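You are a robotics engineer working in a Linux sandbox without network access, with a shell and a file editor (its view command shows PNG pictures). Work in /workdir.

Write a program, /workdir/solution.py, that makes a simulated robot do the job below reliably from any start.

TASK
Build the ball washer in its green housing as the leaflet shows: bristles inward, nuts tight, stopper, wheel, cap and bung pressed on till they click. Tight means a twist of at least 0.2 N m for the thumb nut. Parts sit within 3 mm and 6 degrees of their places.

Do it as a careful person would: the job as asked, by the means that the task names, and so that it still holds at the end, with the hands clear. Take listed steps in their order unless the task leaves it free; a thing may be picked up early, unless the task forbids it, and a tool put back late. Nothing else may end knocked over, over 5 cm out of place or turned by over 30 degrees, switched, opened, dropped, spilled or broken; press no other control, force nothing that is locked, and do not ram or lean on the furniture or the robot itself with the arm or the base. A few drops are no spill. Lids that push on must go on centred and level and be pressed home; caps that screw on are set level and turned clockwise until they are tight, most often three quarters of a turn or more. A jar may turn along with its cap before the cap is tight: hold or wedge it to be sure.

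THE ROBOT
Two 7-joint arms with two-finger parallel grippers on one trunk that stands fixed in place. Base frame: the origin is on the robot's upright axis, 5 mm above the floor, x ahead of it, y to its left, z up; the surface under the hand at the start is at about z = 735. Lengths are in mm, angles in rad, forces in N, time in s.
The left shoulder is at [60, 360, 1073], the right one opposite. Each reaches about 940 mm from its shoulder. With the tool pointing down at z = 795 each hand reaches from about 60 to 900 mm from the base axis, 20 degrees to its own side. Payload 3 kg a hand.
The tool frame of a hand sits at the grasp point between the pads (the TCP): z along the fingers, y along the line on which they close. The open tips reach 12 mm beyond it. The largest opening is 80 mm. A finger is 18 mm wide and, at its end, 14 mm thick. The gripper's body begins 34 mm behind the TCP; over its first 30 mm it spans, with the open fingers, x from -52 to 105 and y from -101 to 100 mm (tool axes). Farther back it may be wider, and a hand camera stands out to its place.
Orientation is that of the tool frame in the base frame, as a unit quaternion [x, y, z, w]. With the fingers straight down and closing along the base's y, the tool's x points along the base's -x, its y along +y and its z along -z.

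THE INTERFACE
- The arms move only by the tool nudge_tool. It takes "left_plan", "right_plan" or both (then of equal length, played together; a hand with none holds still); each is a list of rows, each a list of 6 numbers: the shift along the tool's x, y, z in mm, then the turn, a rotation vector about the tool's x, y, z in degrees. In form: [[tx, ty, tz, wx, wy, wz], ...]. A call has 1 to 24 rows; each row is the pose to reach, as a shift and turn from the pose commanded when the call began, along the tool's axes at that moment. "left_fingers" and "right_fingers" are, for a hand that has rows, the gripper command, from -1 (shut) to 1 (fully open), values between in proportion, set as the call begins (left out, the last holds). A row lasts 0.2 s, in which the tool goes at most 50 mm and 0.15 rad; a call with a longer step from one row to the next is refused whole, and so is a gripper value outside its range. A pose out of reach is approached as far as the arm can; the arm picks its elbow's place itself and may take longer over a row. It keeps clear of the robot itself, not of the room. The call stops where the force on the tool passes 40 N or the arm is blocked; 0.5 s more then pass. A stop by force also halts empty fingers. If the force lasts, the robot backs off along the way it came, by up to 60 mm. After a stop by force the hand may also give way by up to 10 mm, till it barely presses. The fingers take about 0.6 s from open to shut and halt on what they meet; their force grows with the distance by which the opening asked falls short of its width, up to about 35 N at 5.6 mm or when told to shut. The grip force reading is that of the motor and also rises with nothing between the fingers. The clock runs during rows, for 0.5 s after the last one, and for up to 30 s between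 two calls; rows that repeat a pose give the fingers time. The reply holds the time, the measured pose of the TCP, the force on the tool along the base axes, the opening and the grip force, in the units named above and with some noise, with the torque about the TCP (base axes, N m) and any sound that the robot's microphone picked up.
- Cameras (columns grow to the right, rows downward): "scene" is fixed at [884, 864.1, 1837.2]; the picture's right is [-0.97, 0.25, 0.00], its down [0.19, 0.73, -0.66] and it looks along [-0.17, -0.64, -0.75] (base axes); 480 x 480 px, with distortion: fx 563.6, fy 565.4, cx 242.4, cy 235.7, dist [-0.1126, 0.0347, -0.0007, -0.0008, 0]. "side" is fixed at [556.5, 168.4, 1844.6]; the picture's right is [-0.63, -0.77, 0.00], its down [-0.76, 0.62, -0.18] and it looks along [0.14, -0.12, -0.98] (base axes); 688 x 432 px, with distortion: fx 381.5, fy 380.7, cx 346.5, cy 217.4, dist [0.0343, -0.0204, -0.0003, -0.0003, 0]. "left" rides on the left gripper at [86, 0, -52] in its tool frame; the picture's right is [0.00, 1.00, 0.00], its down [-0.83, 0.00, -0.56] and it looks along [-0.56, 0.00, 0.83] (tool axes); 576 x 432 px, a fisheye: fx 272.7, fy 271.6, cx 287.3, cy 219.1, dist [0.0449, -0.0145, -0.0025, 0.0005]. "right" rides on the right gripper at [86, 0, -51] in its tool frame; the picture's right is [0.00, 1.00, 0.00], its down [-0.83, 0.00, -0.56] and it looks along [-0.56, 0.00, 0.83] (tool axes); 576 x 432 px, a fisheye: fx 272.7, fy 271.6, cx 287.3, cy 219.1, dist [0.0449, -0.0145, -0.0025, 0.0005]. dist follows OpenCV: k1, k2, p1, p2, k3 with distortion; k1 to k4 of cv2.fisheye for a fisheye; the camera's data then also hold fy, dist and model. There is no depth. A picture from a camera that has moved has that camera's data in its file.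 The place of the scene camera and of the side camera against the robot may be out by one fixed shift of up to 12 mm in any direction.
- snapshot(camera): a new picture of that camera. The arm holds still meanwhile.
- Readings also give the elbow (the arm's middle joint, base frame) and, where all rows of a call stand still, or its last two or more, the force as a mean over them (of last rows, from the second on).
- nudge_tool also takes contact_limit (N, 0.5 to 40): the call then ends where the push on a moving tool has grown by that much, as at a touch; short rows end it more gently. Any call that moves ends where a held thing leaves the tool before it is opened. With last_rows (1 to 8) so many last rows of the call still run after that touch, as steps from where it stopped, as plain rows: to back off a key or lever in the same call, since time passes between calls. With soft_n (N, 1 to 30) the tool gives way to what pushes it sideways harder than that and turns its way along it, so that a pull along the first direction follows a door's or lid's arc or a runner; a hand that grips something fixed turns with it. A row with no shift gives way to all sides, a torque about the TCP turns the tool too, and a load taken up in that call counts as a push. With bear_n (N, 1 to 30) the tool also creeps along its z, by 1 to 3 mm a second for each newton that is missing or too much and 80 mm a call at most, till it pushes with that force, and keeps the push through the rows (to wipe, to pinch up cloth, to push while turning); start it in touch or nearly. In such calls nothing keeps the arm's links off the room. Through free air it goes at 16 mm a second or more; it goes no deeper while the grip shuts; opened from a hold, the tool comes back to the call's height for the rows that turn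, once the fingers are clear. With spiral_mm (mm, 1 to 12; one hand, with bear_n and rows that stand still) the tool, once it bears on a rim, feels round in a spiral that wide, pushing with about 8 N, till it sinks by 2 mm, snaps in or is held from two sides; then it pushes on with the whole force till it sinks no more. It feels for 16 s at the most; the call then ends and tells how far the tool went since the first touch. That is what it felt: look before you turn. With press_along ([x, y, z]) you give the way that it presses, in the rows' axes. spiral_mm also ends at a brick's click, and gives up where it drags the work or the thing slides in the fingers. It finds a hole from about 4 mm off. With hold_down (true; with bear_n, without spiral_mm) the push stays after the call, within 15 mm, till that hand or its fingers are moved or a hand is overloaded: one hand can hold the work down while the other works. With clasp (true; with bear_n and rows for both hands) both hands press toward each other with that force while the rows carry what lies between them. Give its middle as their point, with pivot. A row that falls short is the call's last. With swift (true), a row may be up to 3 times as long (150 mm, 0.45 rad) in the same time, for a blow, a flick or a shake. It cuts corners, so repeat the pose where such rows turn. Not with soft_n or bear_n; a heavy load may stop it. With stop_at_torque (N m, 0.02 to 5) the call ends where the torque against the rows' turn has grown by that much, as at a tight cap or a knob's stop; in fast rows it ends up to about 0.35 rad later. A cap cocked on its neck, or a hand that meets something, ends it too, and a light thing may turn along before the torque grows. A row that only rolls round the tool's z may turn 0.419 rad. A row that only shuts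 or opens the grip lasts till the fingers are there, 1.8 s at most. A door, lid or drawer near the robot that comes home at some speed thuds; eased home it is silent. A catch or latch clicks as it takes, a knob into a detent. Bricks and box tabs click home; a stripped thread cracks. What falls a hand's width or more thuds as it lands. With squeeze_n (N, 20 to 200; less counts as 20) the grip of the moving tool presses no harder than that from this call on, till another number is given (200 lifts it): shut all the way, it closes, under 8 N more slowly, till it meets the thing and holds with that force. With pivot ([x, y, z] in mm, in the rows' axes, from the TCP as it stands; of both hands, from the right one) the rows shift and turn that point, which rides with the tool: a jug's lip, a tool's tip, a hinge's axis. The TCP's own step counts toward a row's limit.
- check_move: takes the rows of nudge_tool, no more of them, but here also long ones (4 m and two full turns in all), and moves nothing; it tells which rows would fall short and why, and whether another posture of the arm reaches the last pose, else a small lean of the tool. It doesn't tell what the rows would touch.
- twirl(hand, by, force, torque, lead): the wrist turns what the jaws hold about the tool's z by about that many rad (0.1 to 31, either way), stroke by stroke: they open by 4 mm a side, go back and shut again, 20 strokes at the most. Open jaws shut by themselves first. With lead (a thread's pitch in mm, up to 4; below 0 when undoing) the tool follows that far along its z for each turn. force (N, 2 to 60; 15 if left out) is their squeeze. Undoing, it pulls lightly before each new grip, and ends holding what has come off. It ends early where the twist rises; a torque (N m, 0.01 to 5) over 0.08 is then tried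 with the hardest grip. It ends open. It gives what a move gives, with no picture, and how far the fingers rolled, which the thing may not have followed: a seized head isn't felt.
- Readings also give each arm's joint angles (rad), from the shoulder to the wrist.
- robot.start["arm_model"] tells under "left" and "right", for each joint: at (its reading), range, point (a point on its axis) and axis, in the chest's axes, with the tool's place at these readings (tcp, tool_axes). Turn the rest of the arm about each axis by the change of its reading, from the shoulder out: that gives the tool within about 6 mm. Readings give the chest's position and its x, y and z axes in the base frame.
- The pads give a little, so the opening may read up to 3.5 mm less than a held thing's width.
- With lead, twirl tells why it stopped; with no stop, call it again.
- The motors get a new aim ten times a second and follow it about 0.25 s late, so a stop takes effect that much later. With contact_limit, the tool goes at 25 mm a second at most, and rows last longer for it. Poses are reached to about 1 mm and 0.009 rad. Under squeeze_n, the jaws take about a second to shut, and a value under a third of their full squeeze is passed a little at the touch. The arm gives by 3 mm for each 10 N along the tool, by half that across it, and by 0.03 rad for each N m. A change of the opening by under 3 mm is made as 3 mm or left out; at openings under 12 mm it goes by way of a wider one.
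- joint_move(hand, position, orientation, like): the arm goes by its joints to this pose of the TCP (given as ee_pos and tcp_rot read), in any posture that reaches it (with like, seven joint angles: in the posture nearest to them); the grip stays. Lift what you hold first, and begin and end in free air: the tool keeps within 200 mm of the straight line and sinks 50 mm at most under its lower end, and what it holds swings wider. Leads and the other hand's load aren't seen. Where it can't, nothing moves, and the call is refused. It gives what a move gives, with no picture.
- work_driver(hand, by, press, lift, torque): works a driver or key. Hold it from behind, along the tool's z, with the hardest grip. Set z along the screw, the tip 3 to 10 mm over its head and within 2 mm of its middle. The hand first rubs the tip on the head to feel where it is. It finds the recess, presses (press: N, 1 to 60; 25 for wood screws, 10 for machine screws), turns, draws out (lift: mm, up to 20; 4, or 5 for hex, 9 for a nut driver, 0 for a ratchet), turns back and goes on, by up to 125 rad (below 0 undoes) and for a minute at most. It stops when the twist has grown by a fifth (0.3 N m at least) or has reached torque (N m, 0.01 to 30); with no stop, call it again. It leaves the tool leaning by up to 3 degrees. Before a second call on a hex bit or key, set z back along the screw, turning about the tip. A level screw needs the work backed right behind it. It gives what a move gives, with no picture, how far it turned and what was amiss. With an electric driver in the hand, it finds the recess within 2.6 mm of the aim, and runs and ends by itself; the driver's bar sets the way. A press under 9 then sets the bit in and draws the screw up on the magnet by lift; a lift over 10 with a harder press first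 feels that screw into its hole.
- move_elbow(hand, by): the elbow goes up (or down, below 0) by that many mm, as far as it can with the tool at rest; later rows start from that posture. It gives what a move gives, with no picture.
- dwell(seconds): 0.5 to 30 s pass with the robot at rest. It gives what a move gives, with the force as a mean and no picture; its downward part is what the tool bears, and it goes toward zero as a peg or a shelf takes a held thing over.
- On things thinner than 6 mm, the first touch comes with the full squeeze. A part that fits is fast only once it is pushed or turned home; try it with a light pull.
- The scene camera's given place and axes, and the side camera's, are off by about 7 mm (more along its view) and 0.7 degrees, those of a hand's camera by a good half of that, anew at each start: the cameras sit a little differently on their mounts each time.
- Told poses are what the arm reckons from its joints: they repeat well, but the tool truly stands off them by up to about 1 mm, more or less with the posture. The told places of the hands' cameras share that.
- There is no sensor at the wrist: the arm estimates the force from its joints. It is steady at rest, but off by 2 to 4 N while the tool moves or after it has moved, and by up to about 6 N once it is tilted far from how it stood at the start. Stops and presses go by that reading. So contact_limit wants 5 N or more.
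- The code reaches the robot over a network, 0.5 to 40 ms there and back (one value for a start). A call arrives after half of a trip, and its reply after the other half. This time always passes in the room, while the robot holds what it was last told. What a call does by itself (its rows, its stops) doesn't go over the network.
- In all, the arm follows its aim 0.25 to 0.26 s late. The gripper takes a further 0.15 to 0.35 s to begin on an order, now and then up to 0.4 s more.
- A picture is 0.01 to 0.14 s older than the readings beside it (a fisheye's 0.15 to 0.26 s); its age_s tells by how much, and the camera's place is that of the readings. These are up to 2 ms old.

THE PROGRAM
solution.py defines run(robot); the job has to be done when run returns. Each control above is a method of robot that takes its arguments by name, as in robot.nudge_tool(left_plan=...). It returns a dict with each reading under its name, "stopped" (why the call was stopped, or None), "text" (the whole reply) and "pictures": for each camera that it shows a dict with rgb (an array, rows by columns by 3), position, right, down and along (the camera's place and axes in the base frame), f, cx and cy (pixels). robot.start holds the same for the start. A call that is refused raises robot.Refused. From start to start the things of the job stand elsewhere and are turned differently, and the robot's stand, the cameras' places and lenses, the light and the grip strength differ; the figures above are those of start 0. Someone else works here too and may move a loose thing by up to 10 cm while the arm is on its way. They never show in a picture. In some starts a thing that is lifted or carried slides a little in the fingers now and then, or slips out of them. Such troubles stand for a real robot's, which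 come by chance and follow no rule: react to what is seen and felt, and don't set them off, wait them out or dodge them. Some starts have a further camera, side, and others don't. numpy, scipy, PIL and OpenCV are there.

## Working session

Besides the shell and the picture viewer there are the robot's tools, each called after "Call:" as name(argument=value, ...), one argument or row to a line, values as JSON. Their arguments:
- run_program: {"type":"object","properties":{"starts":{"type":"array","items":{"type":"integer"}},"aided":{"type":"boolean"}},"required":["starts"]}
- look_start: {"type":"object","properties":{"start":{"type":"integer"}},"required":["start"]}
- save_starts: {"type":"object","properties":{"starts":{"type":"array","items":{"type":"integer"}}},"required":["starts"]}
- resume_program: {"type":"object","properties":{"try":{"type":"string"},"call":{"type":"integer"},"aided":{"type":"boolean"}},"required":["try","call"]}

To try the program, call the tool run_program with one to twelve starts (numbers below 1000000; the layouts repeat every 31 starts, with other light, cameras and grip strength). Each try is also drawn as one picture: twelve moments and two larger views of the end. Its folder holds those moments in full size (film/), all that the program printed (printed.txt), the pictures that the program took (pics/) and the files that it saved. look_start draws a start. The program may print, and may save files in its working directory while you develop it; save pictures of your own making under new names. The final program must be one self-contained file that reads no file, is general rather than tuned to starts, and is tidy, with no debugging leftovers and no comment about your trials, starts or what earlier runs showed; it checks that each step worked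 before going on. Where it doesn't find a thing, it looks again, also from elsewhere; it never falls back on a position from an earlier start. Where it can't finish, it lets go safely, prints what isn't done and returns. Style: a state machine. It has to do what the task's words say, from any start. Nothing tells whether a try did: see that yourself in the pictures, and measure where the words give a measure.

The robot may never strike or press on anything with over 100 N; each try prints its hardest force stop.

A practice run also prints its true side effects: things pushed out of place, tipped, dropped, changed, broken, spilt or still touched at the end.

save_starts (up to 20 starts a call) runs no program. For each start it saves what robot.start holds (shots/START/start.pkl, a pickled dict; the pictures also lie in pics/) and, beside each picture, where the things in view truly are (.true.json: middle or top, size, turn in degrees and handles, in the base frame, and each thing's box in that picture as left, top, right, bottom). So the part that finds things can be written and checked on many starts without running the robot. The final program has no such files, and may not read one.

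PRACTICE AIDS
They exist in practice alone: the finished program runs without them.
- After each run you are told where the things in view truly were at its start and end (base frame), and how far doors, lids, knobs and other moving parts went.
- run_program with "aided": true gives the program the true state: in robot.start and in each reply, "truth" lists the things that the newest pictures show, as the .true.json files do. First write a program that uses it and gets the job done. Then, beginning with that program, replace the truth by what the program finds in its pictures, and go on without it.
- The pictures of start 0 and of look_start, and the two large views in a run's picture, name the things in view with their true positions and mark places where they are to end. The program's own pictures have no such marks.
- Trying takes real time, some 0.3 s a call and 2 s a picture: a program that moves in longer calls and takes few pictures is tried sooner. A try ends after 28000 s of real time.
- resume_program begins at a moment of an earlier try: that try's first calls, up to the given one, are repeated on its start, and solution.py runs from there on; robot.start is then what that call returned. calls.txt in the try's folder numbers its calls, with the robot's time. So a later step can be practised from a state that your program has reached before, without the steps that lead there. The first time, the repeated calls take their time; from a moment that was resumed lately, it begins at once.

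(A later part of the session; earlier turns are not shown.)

```bash
cd /workdir && cat src/70_machine.py
```

```text
# ----------------------------------------------------------------------------------------------
# The state machine
# ----------------------------------------------------------------------------------------------

WORK_AREA = np.array([740.0, 0.0, 735.0])
RUN_DOWN, TIGHT = 5.3, 0.22     # turns that leave a nut just loose; the twist of a tight one (N m)
PICK_SLACK = 2.0
MOST_SETBACKS = 6


class State(Enum):
    SURVEY = auto()
    CHOOSE = auto()
    SEARCH = auto()
    DRAW_FREE = auto()
    APPROACH = auto()
    GRASP = auto()
    ROUTE_ON = auto()
    HAND_OVER = auto()
    CARRY = auto()
    INSERT = auto()
    RELEASE = auto()
    PRESS = auto()
    VERIFY = auto()
    SCREW = auto()
    TIGHTEN = auto()
    RECOVER = auto()
    PUT_DOWN = auto()
    FINISH = auto()
    DONE = auto()


class Assembly:
    """Each state is a method that returns the next state, or raises Trouble."""

    def __init__(self, robot):
        self.robot = robot
        self.arms = [Arm(robot, "right"), Arm(robot, "left")]
        self.arm = self.arms[0]             # the one at work
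        self.bench = self.part = self.seat = None
        self.route = []                     # the takes by which the part gets to its seat
        self.hold = None                    # how it lies in the hand, while it is held
        self.goal = None                    # its frame on the seat
        self.setbacks, self.misses = Counter(), 0

    def run(self):
        state = State.SURVEY
        while state is not State.DONE:
            try:
                state = getattr(self, state.name.lower())()
            except (Trouble, self.robot.Refused) as trouble:
                print(f"{state.name.lower()}{f' ({self.kind.name})' if self.part else ''}: {trouble}")
                note("TROUBLE", state.name, str(trouble), self.arm.news)  #dev
                self.setbacks[self.part] += 1
                state = State.RECOVER if self.setbacks[self.part] < MOST_SETBACKS + 3 else State.FINISH

    @property
    def kind(self):
        return self.part.kind

    @property
    def held_frame(self):
        return self.arm.tool @ inverse(self.hold.tool)

    # ---- getting about

    def clear(self, arm, tools):
        """The least room under the hand and its load at any of the poses."""
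        relief = Relief(self.bench.bodies(self.part if arm.load else None), self.bench.table, 12)
        below = box_skin((-9, 9), (-55, 55), (0, TIP), 12)
        if arm.load:
            below = np.vstack([below, apply(inverse(self.hold.tool), self.kind.shape.skin)])
        return min(relief.room(np.vstack([arm.skin(tool), apply(tool, below)])) for tool in tools)

    def travel(self, arm, target, opening=None):
        """Up, across and down, with the other arm out of the way."""
        for other in self.arms:
            if other is not arm and target is not arm.rest and norm((other.tool - other.rest)[:3, 3]) > 20:
                self.travel(other, other.rest)
        level = max(arm.tool[2, 3], target[2, 3])
        if self.bench:
            ends = [raised(tool, level - tool[2, 3]) for tool in (arm.tool, target)]
            level += 15 - self.clear(arm, arm.way(*ends, stride=20))
        ends = [arm.within_reach(raised(tool, max(0.0, level - tool[2, 3]))) for tool in (arm.tool, target)]
        if not arm.move(ends[0], *ends, ends[1], stride=30 if arm.load else 42, opening=opening):
            if arm.fell_short:
                arm.unwind()
            raise Trouble(f"the {arm.name} arm was stopped on its way")
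        arm.lift_elbow()
        arm.settle(target, stride=25)

    def look_from(self, arm, tool):
        if self.bench:
            tool = raised(tool, max(0, 30 - self.clear(arm, [tool]), self.bench.table + 130 - tool[2, 3]))
        self.travel(arm, arm.within_reach(tool), opening=80)
        return arm.look()

    def look_round(self, point, distance):
        """Views of a point from three sides."""
        arm = min(self.arms, key=lambda arm: arm.distance(point) - 80 * (arm is self.arm))
        return [self.look_from(arm, tool) for tool in arm.round(point, distance)]

    # ---- finding things

    def survey(self):
        views = [self.look_from(arm, arm.aimed(WORK_AREA - 200 * arm.sense * LEFTWARD, 380, 180, -5))
                 for arm in self.arms[::-1]]
        guesses = colour_guesses(views, BODY, WORK_AREA, 520, 2)
        if not guesses:
            raise Trouble("no housing in sight")
        housing, _ = guesses[self.setbacks[None] % len(guesses)]
        views, frames = [], []
        for arm in sorted(self.arms, key=lambda arm: arm.distance(housing[:3, 3]) > 900):
            close = [self.look_from(arm, tool) for tool in arm.round(housing[:3, 3], 270)]
            mount, frame = calibrate(close, housing)
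            note("housing", frame[:3, 3], yaw_of(frame), support(close, HOUSING, frame))  #dev
            if support(close, HOUSING, frame) < 0.45:
                raise Trouble("the green thing is not the housing")
            if not frames or arm.distance(frame[:3, 3]) < 900:
                frames.append(frame)
            mean = np.mean(frames, axis=0)
            arm.mount, housing = mount, upright(mean[:3, 3], yaw_of(mean))
            *places, last = places_beside(housing, arm.sense)
            tools = [*(arm.over(place, 285) for place in places), arm.aimed(last, 305, arm.bearing(last) + 175, 0)]
            views += [close[-1], *(self.look_from(arm, tool) for tool in tools)]
        self.bench = Bench(housing)
        self.bench.take_stock(views)
        note("missing", [p.kind.name for p in self.bench.parts if p.lost])  #dev
        return State.CHOOSE

    def search(self):
        """Looks for a lost part: where it was last, then all over the table."""
        part, bench, tried = self.part, self.bench, []
        places = [part.frame[:3, 3], bench.housing[:3, 3],
                  *(place for arm in self.arms for place in places_beside(bench.housing, arm.sense)[:3])]
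        for place in sorted(places, key=lambda place: norm(place - places[0])):
            place = np.append(place[:2], bench.table)
            for lead in Hunt(self.look_round(place, 300), part, place, 220, bench).promising():
                if all(norm(lead - other) > 15 for other in tried):
                    tried.append(lead)
                    merit, frame = Hunt(self.look_round(lead, 215), part, lead, 30, bench).best(lead)
                    note("hunt", part.kind.name, lead, merit, frame[:3, 3], tilt_of(frame))  #dev
                    if merit > SURE:
                        part.frame, part.lost = frame, False
                        bench.note_if_seated(part)
                        return State.CHOOSE
        self.setbacks[part] += MOST_SETBACKS // 2
        raise Trouble("it is nowhere to be seen")

    def choose(self):
        """Takes up the next thing to do in the leaflet."""
        keep(self)  #dev
        bench = self.bench
        lost = [part for part in bench.parts if part.lost]
        if lost:
            self.part = lost[0]
            return State.SEARCH
        if sum(p.seat is not None for p in self.bench.parts) >= LAST: return State.FINISH  #dev
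        if not bench.undone():
            return State.FINISH
        kind = bench.undone()[0]
        loose, seats = [part for part in bench.all_of(kind) if part.seat is None], bench.free_seats(kind)
        if not loose:
            self.part = min(bench.all_of(NUT), key=lambda nut: (nut.done, nut.turns >= RUN_DOWN))
            return State.SCREW if self.part.turns < RUN_DOWN else State.TIGHTEN
        picks = {part: self.picks(part, kind.holds) for part in loose}
        places = [self.places(loose[0], seat, kind.holds) for seat in seats]
        routes = [{part: direct_route([[pick] for pick in picks[part]], takes) for part in loose} for takes in places]
        order = min(itertools.permutations(loose),
                    key=lambda order: sum(route_cost(row[part]) for row, part in zip(routes, order)))
        first = np.argmax([self.setbacks[part] for part in order])
        self.part, self.seat, holds = order[first], seats[first], usable_holds(kind)
        self.route = routes[first][self.part] or best_route(
            kind, self.arms, self.picks(self.part, holds), self.places(self.part, self.seat, holds))
        note("==", kind.name, self.seat[:2, 3], told(self.route))  #dev
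        return State.APPROACH if self.route else State.DRAW_FREE

    def picks(self, part, holds):
        return self.bench.site(part, part.frame).takes(self.arms, holds, PICK_SLACK)

    def places(self, part, seat, holds, slack=0.0):
        return self.bench.site(part, self.bench.housing @ seat).takes(self.arms, holds, part.kind.drop + slack)

    def fingertips_on(self, part):
        """Sets shut fingers lightly on the top of a part."""
        take = self.bench.site(part, part.frame).touch(self.arms)
        if take is None:
            raise Trouble("no hand gets at it")
        self.arm = take.arm
        self.travel(self.arm, raised(take.tool, 15), opening=0)
        self.arm.move(raised(take.tool, -12), stride=2.5, contact_limit=6)

    def draw_free(self):
        """Draws a part that no hand can pick up toward open ground."""
        self.fingertips_on(self.part)
        arm, way = self.arm, self.bench.open_ground(self.part)
        arm.move(shifted(arm.tool, way), stride=3, bear_n=6, press_along=arm.down)
        arm.move(raised(arm.tool, 40), stride=8)
        self.part.lost = True
        raise Trouble("it lay too awkwardly to be picked up")

    # ---- picking up

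    def approach(self):
        """Comes down over the part, and looks whether it is still there."""
        pick, part = self.route[0], self.part
        self.arm, part.frame = pick.arm, pick.frame
        others, views = self.bench.around(part.frame, part), []
        self.travel(pick.arm, pick.arm.within_reach(pick.above(self.kind, 72)), opening=80)
        for _ in range(2):
            if views:
                pick.arm.settle(pick.above(self.kind, 12), stride=20)
            views.append(pick.arm.look())
            pick.frame, share = pin_down(views, self.kind, part.frame, others, 3)
            note("seen", (pick.frame - part.frame)[:3, 3], share, tint(views[-1], self.kind, pick.frame))  #dev
            if share < 0.35:
                part.lost = True
                raise Trouble("it is no longer where it was")
        part.frame = part.taken_at = pick.frame
        return State.GRASP

    def grasp(self):
        arm, pick = self.arm, self.route[0]
        lack, _ = self.bench.site(self.part, pick.frame).lack(arm, pick.tool, pick.hold.opening)
        arm.set_fingers(pick.hold.opening)
        self.part.lost = True
        for aside in (0, 1, -1, 2, -2):
            arm.settle(pick.above(self.kind, 4) @ pose((0, aside, 0)))
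            arm.move(raised(pick.tool, min(lack, PICK_SLACK)) @ pose((0, aside, 0)), stride=4, rest=2, contact_limit=8)
            if (arm.tool - pick.tool)[2, 3] < PICK_SLACK + 1:
                break
        else:
            raise Trouble("the fingers don't get round it")
        self.hold = pick.hold.shifted((inverse(pick.tool) @ arm.tool)[:3, 3] * (1, 0, 1))
        arm.grip(pick.hold.width)
        note("width", arm.width, pick.hold.width, aside, lack)  #dev
        arm.move(shifted(arm.tool, 25 * (pick.frame[:3, 2] if tilt_of(pick.frame) < 45 else UP)), stride=6)
        self.misses = 0
        return State.ROUTE_ON

    def see_held(self):
        """Looks how the part lies in the hand; gives the view."""
        view = self.arm.look()
        old = self.hold  #dev
        self.hold = seen_hold(view, self.kind, self.hold)
        note("held", (inverse(self.hold.tool) @ old.tool)[:3, 3], turn_vector(inverse(self.hold.tool) @ old.tool), *seen_hold.last)  #dev
        return view

    def route_on(self):
        """Plans the rest of the way anew if the part is not held as was meant."""
        self.see_held()
        if self.hold.differs(self.route[0].hold):
            places = self.places(self.part, self.seat, [self.hold], 1.5)
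            if not any(place.arm is self.arm for place in places):
                places = self.places(self.part, self.seat, usable_holds(self.kind))
            self.route = best_route(self.kind, self.arms, [Take(0, self.arm, self.hold)], places)
            note("replan", told(self.route))  #dev
            if not self.route:
                raise Trouble("it can't be put in as it lies in the hand")
        return State.CARRY if len(self.route) == 2 else State.HAND_OVER

    def hand_over(self):
        """Passes the part to the other hand, in the air before the housing."""
        start, give, take, *rest = self.route
        self.hold = replace(self.hold, tool=give.hold.tool @ inverse(start.hold.tool) @ self.hold.tool)
        give.frame = pose(self.bench.meeting_point() - give.frame[:3, :3] @ self.kind.shape.middle, give.frame[:3, :3])
        take.frame = give.frame
        self.travel(give.arm, give.frame @ self.hold.tool)
        try:
            take.arm.settle(take.behind(170), opening=80)
            views = []
            for distance in (80, 45):
                take.arm.settle(take.behind(distance), stride=20, contact_limit=12)
                views.append(take.arm.look())
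            hands = [body for arm in self.arms for body in hand_bodies(arm.tool, arm.width)]
            seen = checked_frame([*views, give.arm.look()], self.kind, take.frame, hands)
            note("meet", (seen - take.frame)[:3, 3], turn_vector(inverse(take.frame) @ seen), checked_frame.last)  #dev
            if norm(turn_vector(inverse(take.frame) @ seen)) > 12:
                self.hold = replace(self.hold, tool=inverse(seen) @ give.arm.tool)
                self.miss("it keeps turning in the hand")
                return State.ROUTE_ON
            take.frame = seen
            take.arm.settle(take.behind(35), opening=take.hold.opening)
            take.arm.settle(take.tool, stride=4, contact_limit=9)
            take.arm.grip(take.hold.width)
            give.arm.let_go(give.hold.opening)
            self.arm, self.hold, self.route = take.arm, take.hold, [take, *rest]
        finally:
            free, = (arm for arm in self.arms if arm is not self.arm)
            free.let_go(max(free.width, (give if free is give.arm else take).hold.opening))
            free.move(free.tool @ pose(-45 * UP), stride=8)
            parting = free.look()
            free.move(free.tool @ pose(-125 * UP))
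        frame = fit([self.arm.look(), parting], self.kind.shape, self.held_frame, (1, 0.4, 1, 0.5, 2, 0.5),
                    others=hand_bodies(self.arm.tool, self.arm.width), about=self.arm.tool)
        note("passed", (inverse(self.arm.tool) @ frame @ self.hold.tool)[:3, 3], turn_vector(inverse(self.arm.tool) @ frame @ self.hold.tool))  #dev
        self.hold = replace(self.hold, tool=inverse(frame) @ self.arm.tool)
        return State.ROUTE_ON

    def miss(self, complaint):
        self.misses += 1
        if self.misses > 2:
            raise Trouble(complaint)

    # ---- putting in

    def over_goal(self, height):
        return raised(self.goal, height) @ self.hold.tool

    def height(self):
        return (self.held_frame - self.goal)[2, 3]

    def carry(self):
        """Brings the part over its seat, as the same camera sees them both."""
        self.goal = self.route[-1].frame
        seat = inverse(self.bench.housing) @ self.goal
        self.travel(self.arm, self.over_goal(self.kind.entry + 25))
        for height in (8, 3):
            view = self.see_held()
            others = self.bench.around(self.goal, self.part)[1:] + [(self.kind.shape, self.held_frame)]
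            housing = fit([view], HOUSING, self.bench.housing, (1, 1, 0.3, 0.03, 0.03, 0.1), others=others)
            note("goal", (housing @ seat - self.goal)[:3, 3], support([view], HOUSING, housing, others))  #dev
            self.goal = housing @ seat
            self.arm.settle(self.over_goal(self.kind.entry + height), stride=10)
        return State.INSERT

    def insert(self):
        """Lowers the part as far as the hand has room, and feels for the way in if it bears."""
        arm, kind = self.arm, self.kind
        lack, _ = self.bench.site(self.part, self.goal).lack(arm, self.over_goal(0), self.hold.opening)
        enough = max(lack, kind.proud) + (5 if kind is RING else 2.5)
        arm.clicked = False
        arm.move(self.over_goal(lack or -6), stride=2.5, contact_limit=7)
        note("insert", lack, self.height(), arm.force)  #dev
        if self.height() > enough and kind is not RING:
            arm.push(10, spiral_mm=4 + self.misses)
            note("spiral", self.height(), arm.force)  #dev
        if self.height() > enough:
            arm.look()  #dev
            arm.move(raised(arm.tool, kind.entry + 10 - self.height()), stride=5)
            self.miss("it doesn't go in")
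            return State.CARRY
        if kind.clicks:
            arm.push(30)
            note("push", self.height(), arm.force, arm.clicked)  #dev
        return State.RELEASE

    def release(self):
        arm, part = self.arm, self.part
        arm.ease_off()
        arm.let_go(self.hold.opening)
        part.frame = raised(self.goal, 0 if arm.clicked else self.kind.proud)
        arm.move(raised(arm.tool, 45), stride=8, rest=2)
        return State.PRESS if self.kind.clicks and not arm.clicked else State.VERIFY

    def press(self):
        """Presses a part home with shut fingers, where the grip could not."""
        for arm in self.arms:
            arm.clicked = False
        self.fingertips_on(self.part)
        self.arm.move(raised(self.arm.tool, -20), stride=0.8, contact_limit=30)
        clicked = self.arm.clicked
        note("press", self.arm.force, clicked)  #dev
        self.arm.move(raised(self.arm.tool, 45), stride=8, rest=2)
        self.arm.set_fingers(80)
        if not clicked:
            raise Trouble("it did not click")
        return State.VERIFY

    def sits(self, frame):
        """Whether the part is seen at a frame, from where the hand is or else from all round."""
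        others = self.bench.around(frame, self.part)
        return (seen_at([self.arm.look()], self.kind, frame, others)
                or seen_at(self.look_round(apply(frame, self.kind.shape.middle), 200), self.kind, frame, others))

    def verify(self):
        if not self.sits(raised(self.goal, NUT.proud * (self.kind is NUT))):
            raise Trouble("it doesn't sit in its place")
        self.bench.build_in(self.part, self.seat)
        return State.CHOOSE

    # ---- the thumb nuts

    def reach_for_nut(self):
        """Brings open fingers round the nut; gives the first pose of a stroke and its angle."""
        take, angle = best_stroke(self.bench.site(self.part, self.part.frame), self.arms)
        if not angle:
            raise Trouble("no hand has room to turn it")
        note("stroke", told([take]), angle)  #dev
        self.arm, self.hold = take.arm, take.hold
        self.travel(self.arm, raised(take.tool, 30), opening=self.hold.opening)
        self.arm.settle(take.tool, stride=4, contact_limit=10)
        return take.tool, angle

    def stroke(self, first, angle, step=7.5, push=0.0, **options):
        """Turns the nut clockwise and comes back open; tells whether the turn came to its end."""
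        def poses(start, end, step):
            angles = np.linspace(start, end, int(abs(end - start) / step - 1e-6) + 2)[1:]
            return [moved(first, np.append((0, 0, 0), -UP * angle), self.part.frame[:3, 3]) for angle in angles]

        arm = self.arm
        if norm((arm.tool - first)[:3, 3]) > 1.2 or norm(turn_vector(inverse(first) @ arm.tool)) > 1:
            note("resettle", (arm.tool - first)[:3, 3])  #dev
            arm.settle(first)
        arm.set_fingers(0)
        forth = [raised(tool, -push) for tool in poses(0, angle, step)]
        ended = arm.follow(forth, start=first, **options)
        note("turn", ended, arm.width, arm.force, truth_of(NUT, arm.tool))  #dev
        last = forth[-1] if ended else arm.tool
        angle = (yaw_of(first) - yaw_of(last) + 90) % 360 - 90
        self.part.turns += angle / 360
        arm.set_fingers(self.hold.opening)
        if not arm.follow(poses(angle, 0, 7.5) + [first], start=last):
            raise Trouble("the fingers caught beside it")
        return ended

    def screw(self):
        """Runs a nut down but leaves it loose, so that the cover is drawn on level."""
        nut, (first, angle) = self.part, self.reach_for_nut()
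        while nut.turns < RUN_DOWN:
            if not self.stroke(first, min(angle, 360 * (RUN_DOWN - nut.turns) + 5), push=1.5 if nut.turns < 1 else 0.2):
                raise Trouble("it doesn't run on its stud")
        self.arm.move(raised(self.arm.tool, 30), stride=8)
        return State.CHOOSE

    def tighten(self):
        """Turns a nut till it stops three strokes in a row, then till the pads slip on it."""
        first, angle = self.reach_for_nut()
        for _ in range(int(np.ceil(500 / angle))):
            self.stroke(first, angle, step=5)
        stops = 0
        for _ in range(25):
            stops = 0 if self.stroke(first, min(angle, 48), step=2, stop_at_torque=TIGHT) else stops + 1
            if stops == 3:
                break
        else:
            raise Trouble("it doesn't get tight")
        for _ in range(3):
            self.stroke(first, min(angle, 48), step=1)
        self.arm.move(raised(self.arm.tool, 45), stride=8, rest=2)
        if not self.sits(self.part.frame):
            raise Trouble("it isn't down on the cover")
        self.part.done = True
        return State.CHOOSE

    # ---- trouble, and the end

    def recover(self):
        """Lets things come to rest and frees the hand."""
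        arm, reply = self.arm, self.robot.dwell(seconds=2)
        for each in self.arms:
            each.read(reply)
        if arm.load and arm.width > 3:
            return State.PUT_DOWN
        if arm.load:
            self.part.frame = self.held_frame
        arm.let_go(min(80, arm.width + 4))
        if self.bench:
            arm.move(arm.within_reach(raised(arm.tool, max(0, 20 - self.clear(arm, [arm.tool])))), stride=8)
        if self.setbacks[self.part] >= MOST_SETBACKS:
            return State.FINISH
        return State.CHOOSE if self.bench else State.SURVEY

    def put_down(self):
        """Sets the part back where it was taken, or else where another one stood."""
        arm, bench = self.arm, self.bench
        for frame in [self.part.taken_at, *bench.vacant_places(self.part)]:
            for take in bench.site(self.part, frame).takes([arm], [self.hold], 8):
                self.travel(arm, raised(take.tool, 30))
                arm.move(raised(take.tool, -8), stride=2.5, contact_limit=6)
                self.part.frame = self.held_frame
                arm.ease_off()
                arm.let_go(self.hold.opening)
                arm.move(take.above(self.kind, 20), stride=8)
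                return State.RECOVER
        raise Trouble("there is no room to put it down")

    def finish(self):
        for arm in sorted(self.arms, key=lambda arm: not arm.load):
            try:
                if arm.load:
                    arm.move(raised(arm.tool, self.bench.table - arm.tool[2, 3]), stride=4, contact_limit=6)
                    arm.let_go(self.hold.opening)
                self.travel(arm, arm.rest)
            except (Trouble, self.robot.Refused) as trouble:
                print(f"finish: {trouble}")
        undone = self.bench.undone() if self.bench else list(STEPS)
        print("Not done: " + ", ".join(kind.name for kind in undone) if undone else "The ball washer is built.")
        return State.DONE


def run(robot):
    Assembly(robot).run()
```

```bash
cd /workdir && cat dev/recorder.py exp/inject.py exp/cfg.py exp/last.py notes.sh resume.sh dev/why.py dev/ed.py dev/ctx.py dev/pv.py; ls runs dev
```

```text
# ---- development recorder (not part of the final program) ----
import pickle as _pickle, traceback as _tb, time as _time
class _Rec:
    def __init__(s, r):
        s._r = r; s.start = r.start; s.Refused = r.Refused; s.log = [("start", {}, s._strip(r.start))]
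    def _strip(s, rep):
        rep = dict(rep)
        rep["pictures"] = {k: {a: b for a, b in p.items() if a != "rgb"} for k, p in (rep.get("pictures") or {}).items()}
        return rep
    def __getattr__(s, name):
        def call(**kw):
            try: rep = getattr(s._r, name)(**kw)
            except s.Refused as e:
                s.log.append((name, kw, {"refused": str(e)})); raise
            s.log.append((name, kw, s._strip(rep))); return rep
        return call
_run = run
_states = []
def note(*a):
    import sys
    A = sys._getframe(1).f_locals.get("self")
    if isinstance(A, Assembly) and A.part:
        _states.append(dict(call=len(_rec.log) - 1, tag=a[0], kind=A.kind.name, frame=A.part.frame, held=A.hold and inverse(A.hold.tool), goal=A.goal, tool=A.arm.tool))
    print(f"[{len(_rec.log)-1}]", *[np.round(x, 1 if np.ndim(x) else 2).tolist() if isinstance(x, (np.ndarray, float, np.floating)) else x for x in a], file=open("notes.txt", "a"), flush=True)
def truth_of(kind, frame):
    T = [t for t in _rec.log[-1][2].get("truth", []) if kind.name in t["name"]]
    if not T: return None
    t = min(T, key=lambda t: norm(t["centre"] - frame[:3, 3]))
    return t["foot_top_z"][0], t["yaw"], [c.get("tilt") for c in _rec.log[-1][2]["truth"] if "cover" in c["name"]]
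_kept = []
def _named(cls): return {k: v for k, v in globals().items() if isinstance(v, cls)}
def told(route):
    return ">".join(f"{t.arm.name[0]}{t.hold.width:g}@{t.hold.tool[2,3]:.0f}/{np.degrees(np.arccos(np.clip(-t.hold.tool[2,2],-1,1))):.0f}" for t in route[::2]) + f" {route_cost(route):.1f}"
def keep(A):
    shapes = {id(v): k for k, v in _named(Shape).items()}
    kinds = {id(v): k for k, v in _named(Kind).items()}
    _kept.append(dict(call=len(_rec.log) - 1 + (RESUME['call'] + 1 if 'RESUME' in globals() else 0), done=sum((p.seat is not None) + (p.done and p.kind is NUT) for p in A.bench.parts), mounts={a.name: a.mount.tolist() for a in A.arms},
        fixtures=[(shapes[id(k)], v.tolist()) for k, v in A.bench.fixtures], leaflet=[f.tolist() for _, f in A.bench.leaflet],
        parts=[(kinds[id(p.kind)], p.frame.tolist(), None if p.seat is None else [s is p.seat for s in STEPS[p.kind]].index(True), p.turns, p.done, p.lost, None if p.taken_at is None else p.taken_at.tolist()) for p in A.bench.parts]))
    _pickle.dump(_kept, open("kept.pkl", "wb"))
def bench_from(k):
    B = Bench(np.array(k["fixtures"][0][1]))
    B.fixtures = [(eval(n), np.array(v)) for n, v in k["fixtures"]]; B.leaflet = [(LEAFLET, np.array(f)) for f in k["leaflet"]]
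    for n, f, s, turns, done, lost, taken in k["parts"]:
        B.parts.append(Part(eval(n), np.array(f), lost, taken and np.array(taken), None if s is None else STEPS[eval(n)][s], turns, done))
    return B
def _resumed(A):
    for a in A.arms: a.mount = np.array(RESUME["mounts"][a.name])
    A.bench = bench_from(RESUME)
    return State.CHOOSE
def run(robot):
    global _rec
    _rec = _Rec(robot); t = _time.process_time()
    if "RESUME" in globals():
        _rec.start = robot.dwell(seconds=0.5); _rec.log[0] = ("start", {}, _rec._strip(_rec.start)); Assembly.survey = _resumed
    try: _run(_rec)
    except Exception:
        print(_tb.format_exc()[-400:]); note("crash", _tb.format_exc()[-600:])
        _rec.dwell(seconds=2)
        for c in ("left", "right", "scene"): _rec.snapshot(camera=c)
    finally:
        _pickle.dump(_rec.log, open("rec.pkl", "wb")); _pickle.dump(_kept, open("kept.pkl", "wb")); _pickle.dump(_states, open("states.pkl", "wb"))
        print("cpu", round(_time.process_time() - t), "calls", len(_rec.log))

_carry = Assembly.carry
_dropped = set()
def _carry_and_drop(self):
    rng = np.random.default_rng(int(abs(self.part.taken_at[:3, 3].sum()) * 1000)); arm = self.arm
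    if self.part not in _dropped:
        _dropped.add(self.part)
        if rng.random() < DROP.get(self.kind.name, DROP.get("*", 0)):
            self.goal = self.route[-1].frame
            end = self.over_goal(self.kind.entry + 25); level = max(end[2, 3], self.bench.table + 114 + self.hold.tool[2, 3])
            top = arm.within_reach(raised(arm.tool, level - arm.tool[2, 3]))
            way = arm.way(arm.tool, top, 30) + arm.way(top, arm.within_reach(raised(end, level - end[2, 3])), 30)
            cut = rng.integers(1, max(3, len(way) - 4))
            arm.follow(way[:cut]); arm.follow(way[cut:cut + 3], opening=arm.width + 10); note("INJECTED"); arm.set_fingers(0)
    return _carry(self)
Assembly.carry = _carry_and_drop
LAST=4
DROP={"stiff brush":0.7}
LAST=99
#!/bin/bash
# notes.sh run-suffix include-regex
for f in $(ls -d /workdir/runs/*$1*); do echo; echo -n "${f##*/}: "
grep -E "${2:-==|TROUBLE|hunt|meet|passed|replan|spiral|press|crash}" $f/notes.txt | sed -E 's/stopped in row [0-9]+ \((left|right) hand\): //g; s/\.0([],])/\1/g; s/, /,/g; s/ brush//' | cut -c1-${3:-130} | tr '\n' ' '; done; echo
#!/bin/bash
# resume.sh run done last [extra.py]: builds solution.py to go on from the moment that many parts were done; prints the call
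cd /workdir
python - <<P
import pickle,glob
K=pickle.load(open(sorted(glob.glob('runs/*$1'))[-1]+'/kept.pkl','rb'))
k=[k for k in K if k['done']==$2][0]
open('exp/resume.py','w').write(f"from numpy import float64\nRESUME={k!r}\nLAST=$3\nSTOP_AT_NUT=False\n");print('call',k['call'])
P
./build.sh exp/resume.py $4
from t_route import *
def why(run,call):
    k=[k for k in pickle.load(open(rundir(run)+'/kept.pkl','rb')) if k['call']==call][-1];B=bench_from(k)
    p=max((p for p in B.parts if p.seat is None),key=lambda p:(p.taken_at is not None,tilt_of(p.frame)));S=B.site(p,p.frame);rows=[]
    print(p.kind.name,'lowest',round(apply(p.frame,p.kind.shape.skin)[:,2].min()-B.table,1),'x axis',p.frame[:3,0].round(2))
    for arm in ARMS:
        for h in usable_holds(p.kind):
            for f in S.frames:
                t=f@h.tool
                if t[2,2]>-0.6: continue
                st=max(arm.strain(t[None])[0],arm.strain(raised(t,100)[None])[0])
                fg=np.vstack([apply(t@fr,FINGER_SKIN) for fr in finger_frames(h.opening)])
                a,b=0.8-S.for_fingers[0].room(fg),3-S.for_hand[0].room(arm.skin(t))
                rows.append((max(a,b)+(0 if np.isfinite(st) else 6),desc(Take(0,arm,h)),round(a,1),round(b,1),round(st,1)))
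    rows.sort();print([tuple(map(str,r[1:])) for r in rows[:6]].__repr__().replace("'",''))
    return B,p
if __name__=='__main__':
    for c in sys.argv[2:]: why(sys.argv[1],int(c))
def sub(f,a,b,n=1):
    import glob
    f=glob.glob(f'/workdir/src/{f}*')[0] if not f.startswith(('dev/','exp/')) else '/workdir/'+f
    s=open(f).read();assert s.count(a)>=1,('missing',a);assert n==0 or s.count(a)==n,('count',s.count(a),a);open(f,'w').write(s.replace(a,b))
def between(f,a,b,new):
    import glob
    f=glob.glob(f'/workdir/src/{f}*')[0];s=open(f).read();i=s.index(a);j=s.index(b,i+1) if b else len(s);open(f,'w').write(s[:i]+new+s[j:])
# replay a run offline with its own solution.py up to a call; gives the Assembly object and calibrated views
import sys,os,pickle,io,contextlib
from rec import *
def mounts_of(run):
    run=rundir(run);f=run+'/cal.pkl'
    if os.path.exists(run+'/kept.pkl'):
        k=pickle.load(open(run+'/kept.pkl','rb'))[0]
        return {h:np.array(m) for h,m in k['mounts'].items()},np.array(dict(k['fixtures'])['HOUSING']),[(p[0],np.array(p[1])) for p in k['parts']]
    if not os.path.exists(f):
        src=open(run+'/solution.py').read().split('# ---- development recorder')[0]
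        import types;m=types.ModuleType('old');sys.modules['old']=m;g=m.__dict__;exec(src,g);g['note']=lambda *a:None
        A=g['Assembly'](Replay(run))
        try: A.survey()
        except End as e: print(e)
        pickle.dump(({a.name:a.mount for a in A.arms},A.bench.housing,[(p.kind.name,p.frame) for p in A.bench.parts]),open(f,'wb'))
    return pickle.load(open(f,'rb'))
def cviews(run,only=None,cal=None):
    M,H,P=mounts_of(cal or run);V=rec_views(run,only)
    for v in V: v.mount=M[v.hand]
    return {v.call:v for v in V},H,P
def replay(run,stop,hook=None,patch=None):
    """runs the try's own program offline up to a call; hook(A,args) is called at each note"""
    run=rundir(run);src=open(run+'/solution.py').read().split('# ---- development recorder')[0]
    import types;m=types.ModuleType('old');sys.modules['old']=m;g=m.__dict__;exec(src,g)
    R=Replay(run,stop);A=g['Assembly'](R);g['note']=lambda *a:hook(A,R.i,a) if hook else None
    try: A.run()
    except End as e: pass
    except Exception as e: print('ended',repr(e))
    return A
def states(run):
    run=rundir(run);f=run+'/states.pkl'
    if not os.path.exists(f):
        S=[]
        replay(run,10**9,lambda A,i,a:S.append(dict(call=i,tag=a[0],kind=A.part and A.kind.name,frame=A.part and A.part.frame,held=A.held,goal=A.goal)))
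        pickle.dump(S,open(f,'wb'))
    return pickle.load(open(f,'rb'))
def multi_fit(make,par,inst,free,reaches,ps=3):
    """inst: list of dict(views,frame,spread,about,others)"""
    x=np.zeros(len(free)+6*len(inst));spread=np.r_[[ps]*len(free),np.concatenate([np.maximum(i['spread'],1e-3) for i in inst])];cache={}
    def unpack(x):
        key=tuple(x[:len(free)]);p=dict(par)
        for k,d in zip(free,key): p[k]+=d
        if key not in cache: cache[key]=make(**p)
        F=[]
        for j,i in enumerate(inst):
            s=x[len(free)+6*j:][:6];ab=i.get('about',i['frame']);F.append(ab@pose(s[:3],turn(s[3:]))@inverse(ab)@i['frame'])
        return cache[key],F,p
    for reach in reaches:
        s,F,p=unpack(x);M=[];base=s
        for j,i in enumerate(inst):
            for v in i['views']: m=Match(v,s,F[j],i.get('others',()),reach);M.append((j,m,v.seen))
        def err(x):
            s,F,_=unpack(x);E=[]
            if len(s.edges)!=len(base.edges): s=base
            for j,m,seen in M:
                c=m.view.camera;m.points=s.outline((inverse(F[j])@c)[:3,3])[0][seen];E.append(m.errors(inverse(c)@F[j]))
            return np.concatenate(E)
        x=robust_step(err,np.concatenate([m.weights for _,m,_ in M]),x,spread,max(0.7,reach/3))
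    s,F,p=unpack(x)
    print('support',[round(float(m.agreeing().mean()),2) for _,m,_ in M],'med',np.round(np.median(np.abs(err(x))),2))
    print({k:round(float(p[k]),2) for k in free})
    return s,F,p,x[len(free):].reshape(-1,6)
# pv.py run scale cols call... : pictures of a run by call number (turned upright), -c crop
import sys
from rec import *
a=sys.argv[1:];crop=None
if a[0]=='-c': crop=list(map(int,a[1].split(',')));a=a[2:]
L=load_rec(a[0]);sc=float(a[1]);T=[]
idx=[]
for t in a[3:]:
    if '-' in t: x,y=map(int,t.split('-'));idx+=[i for i in range(x,min(y+1,len(L))) if L[i][0]=='snapshot']
    else: idx.append(max(i for i in range(int(t)+1) if L[i][0]=='snapshot'))
for i in idx:
    im=np.asarray(Image.open(list(L[i][2]['pictures'].values())[0]['file']).convert('RGB'))[::-1,::-1]
    if crop: im=im[crop[1]:crop[3],crop[0]:crop[2]]
    im=gam(cv2.resize(im,None,fx=sc,fy=sc,interpolation=cv2.INTER_AREA if sc<1 else cv2.INTER_CUBIC),0.8)
    cv2.putText(im,str(i),(2,14),0,0.5,(0,255,255),1);T.append(im)
show(tile(T,min(int(a[2]),len(T))))
dev:
base0.py
cal005.pkl
cal_all.pkl
cal_all2.pkl
calls.py
ctx.py
dd.py
drops.py
ed.py
geo.py
hunt.pkl
inserts.py
lib.py
logview.py
m_all.py
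m_all2.py
m_col.py
m_h2.py
m_housing.py
m_parts.py
m_side.py
meas.py
mont.py
names.py
parts_all.pkl
pv.py
rec.py
recorder.py
show_start.py
sift005.pkl
sift_cal.py
slides.py
src_v1
stands.py
t1.py
t2.py
t_find.py
t_held.py
t_hunt.py
t_leaf.py
t_leaf2.py
t_plan.py
t_route.py
util.py
why.py
worlds.pkl

runs:
003_start2
004_start2
005_start2
006_start14
006_start19
006_start21
007_start0
007_start30
008_start12
008_start16
008_start18
008_start21
008_start23
008_start4
008_start7
008_start8
009_start0
010_start2
011_start2
012_start2
013_start2
014_start2
015_start2
016_start2
017_start2
018_start2
019_start2
020_start2
021_start2
022_start2
023_start2
024_start2
025_start31
025_start32
025_start34
025_start35
025_start36
025_start37
025_start40
025_start41
025_start43
025_start52
025_start54
025_start61
026_start2
027_start38
027_start45
027_start47
027_start49
027_start50
027_start59
031_start33
031_start39
031_start42
031_start44
031_start50
031_start53
```

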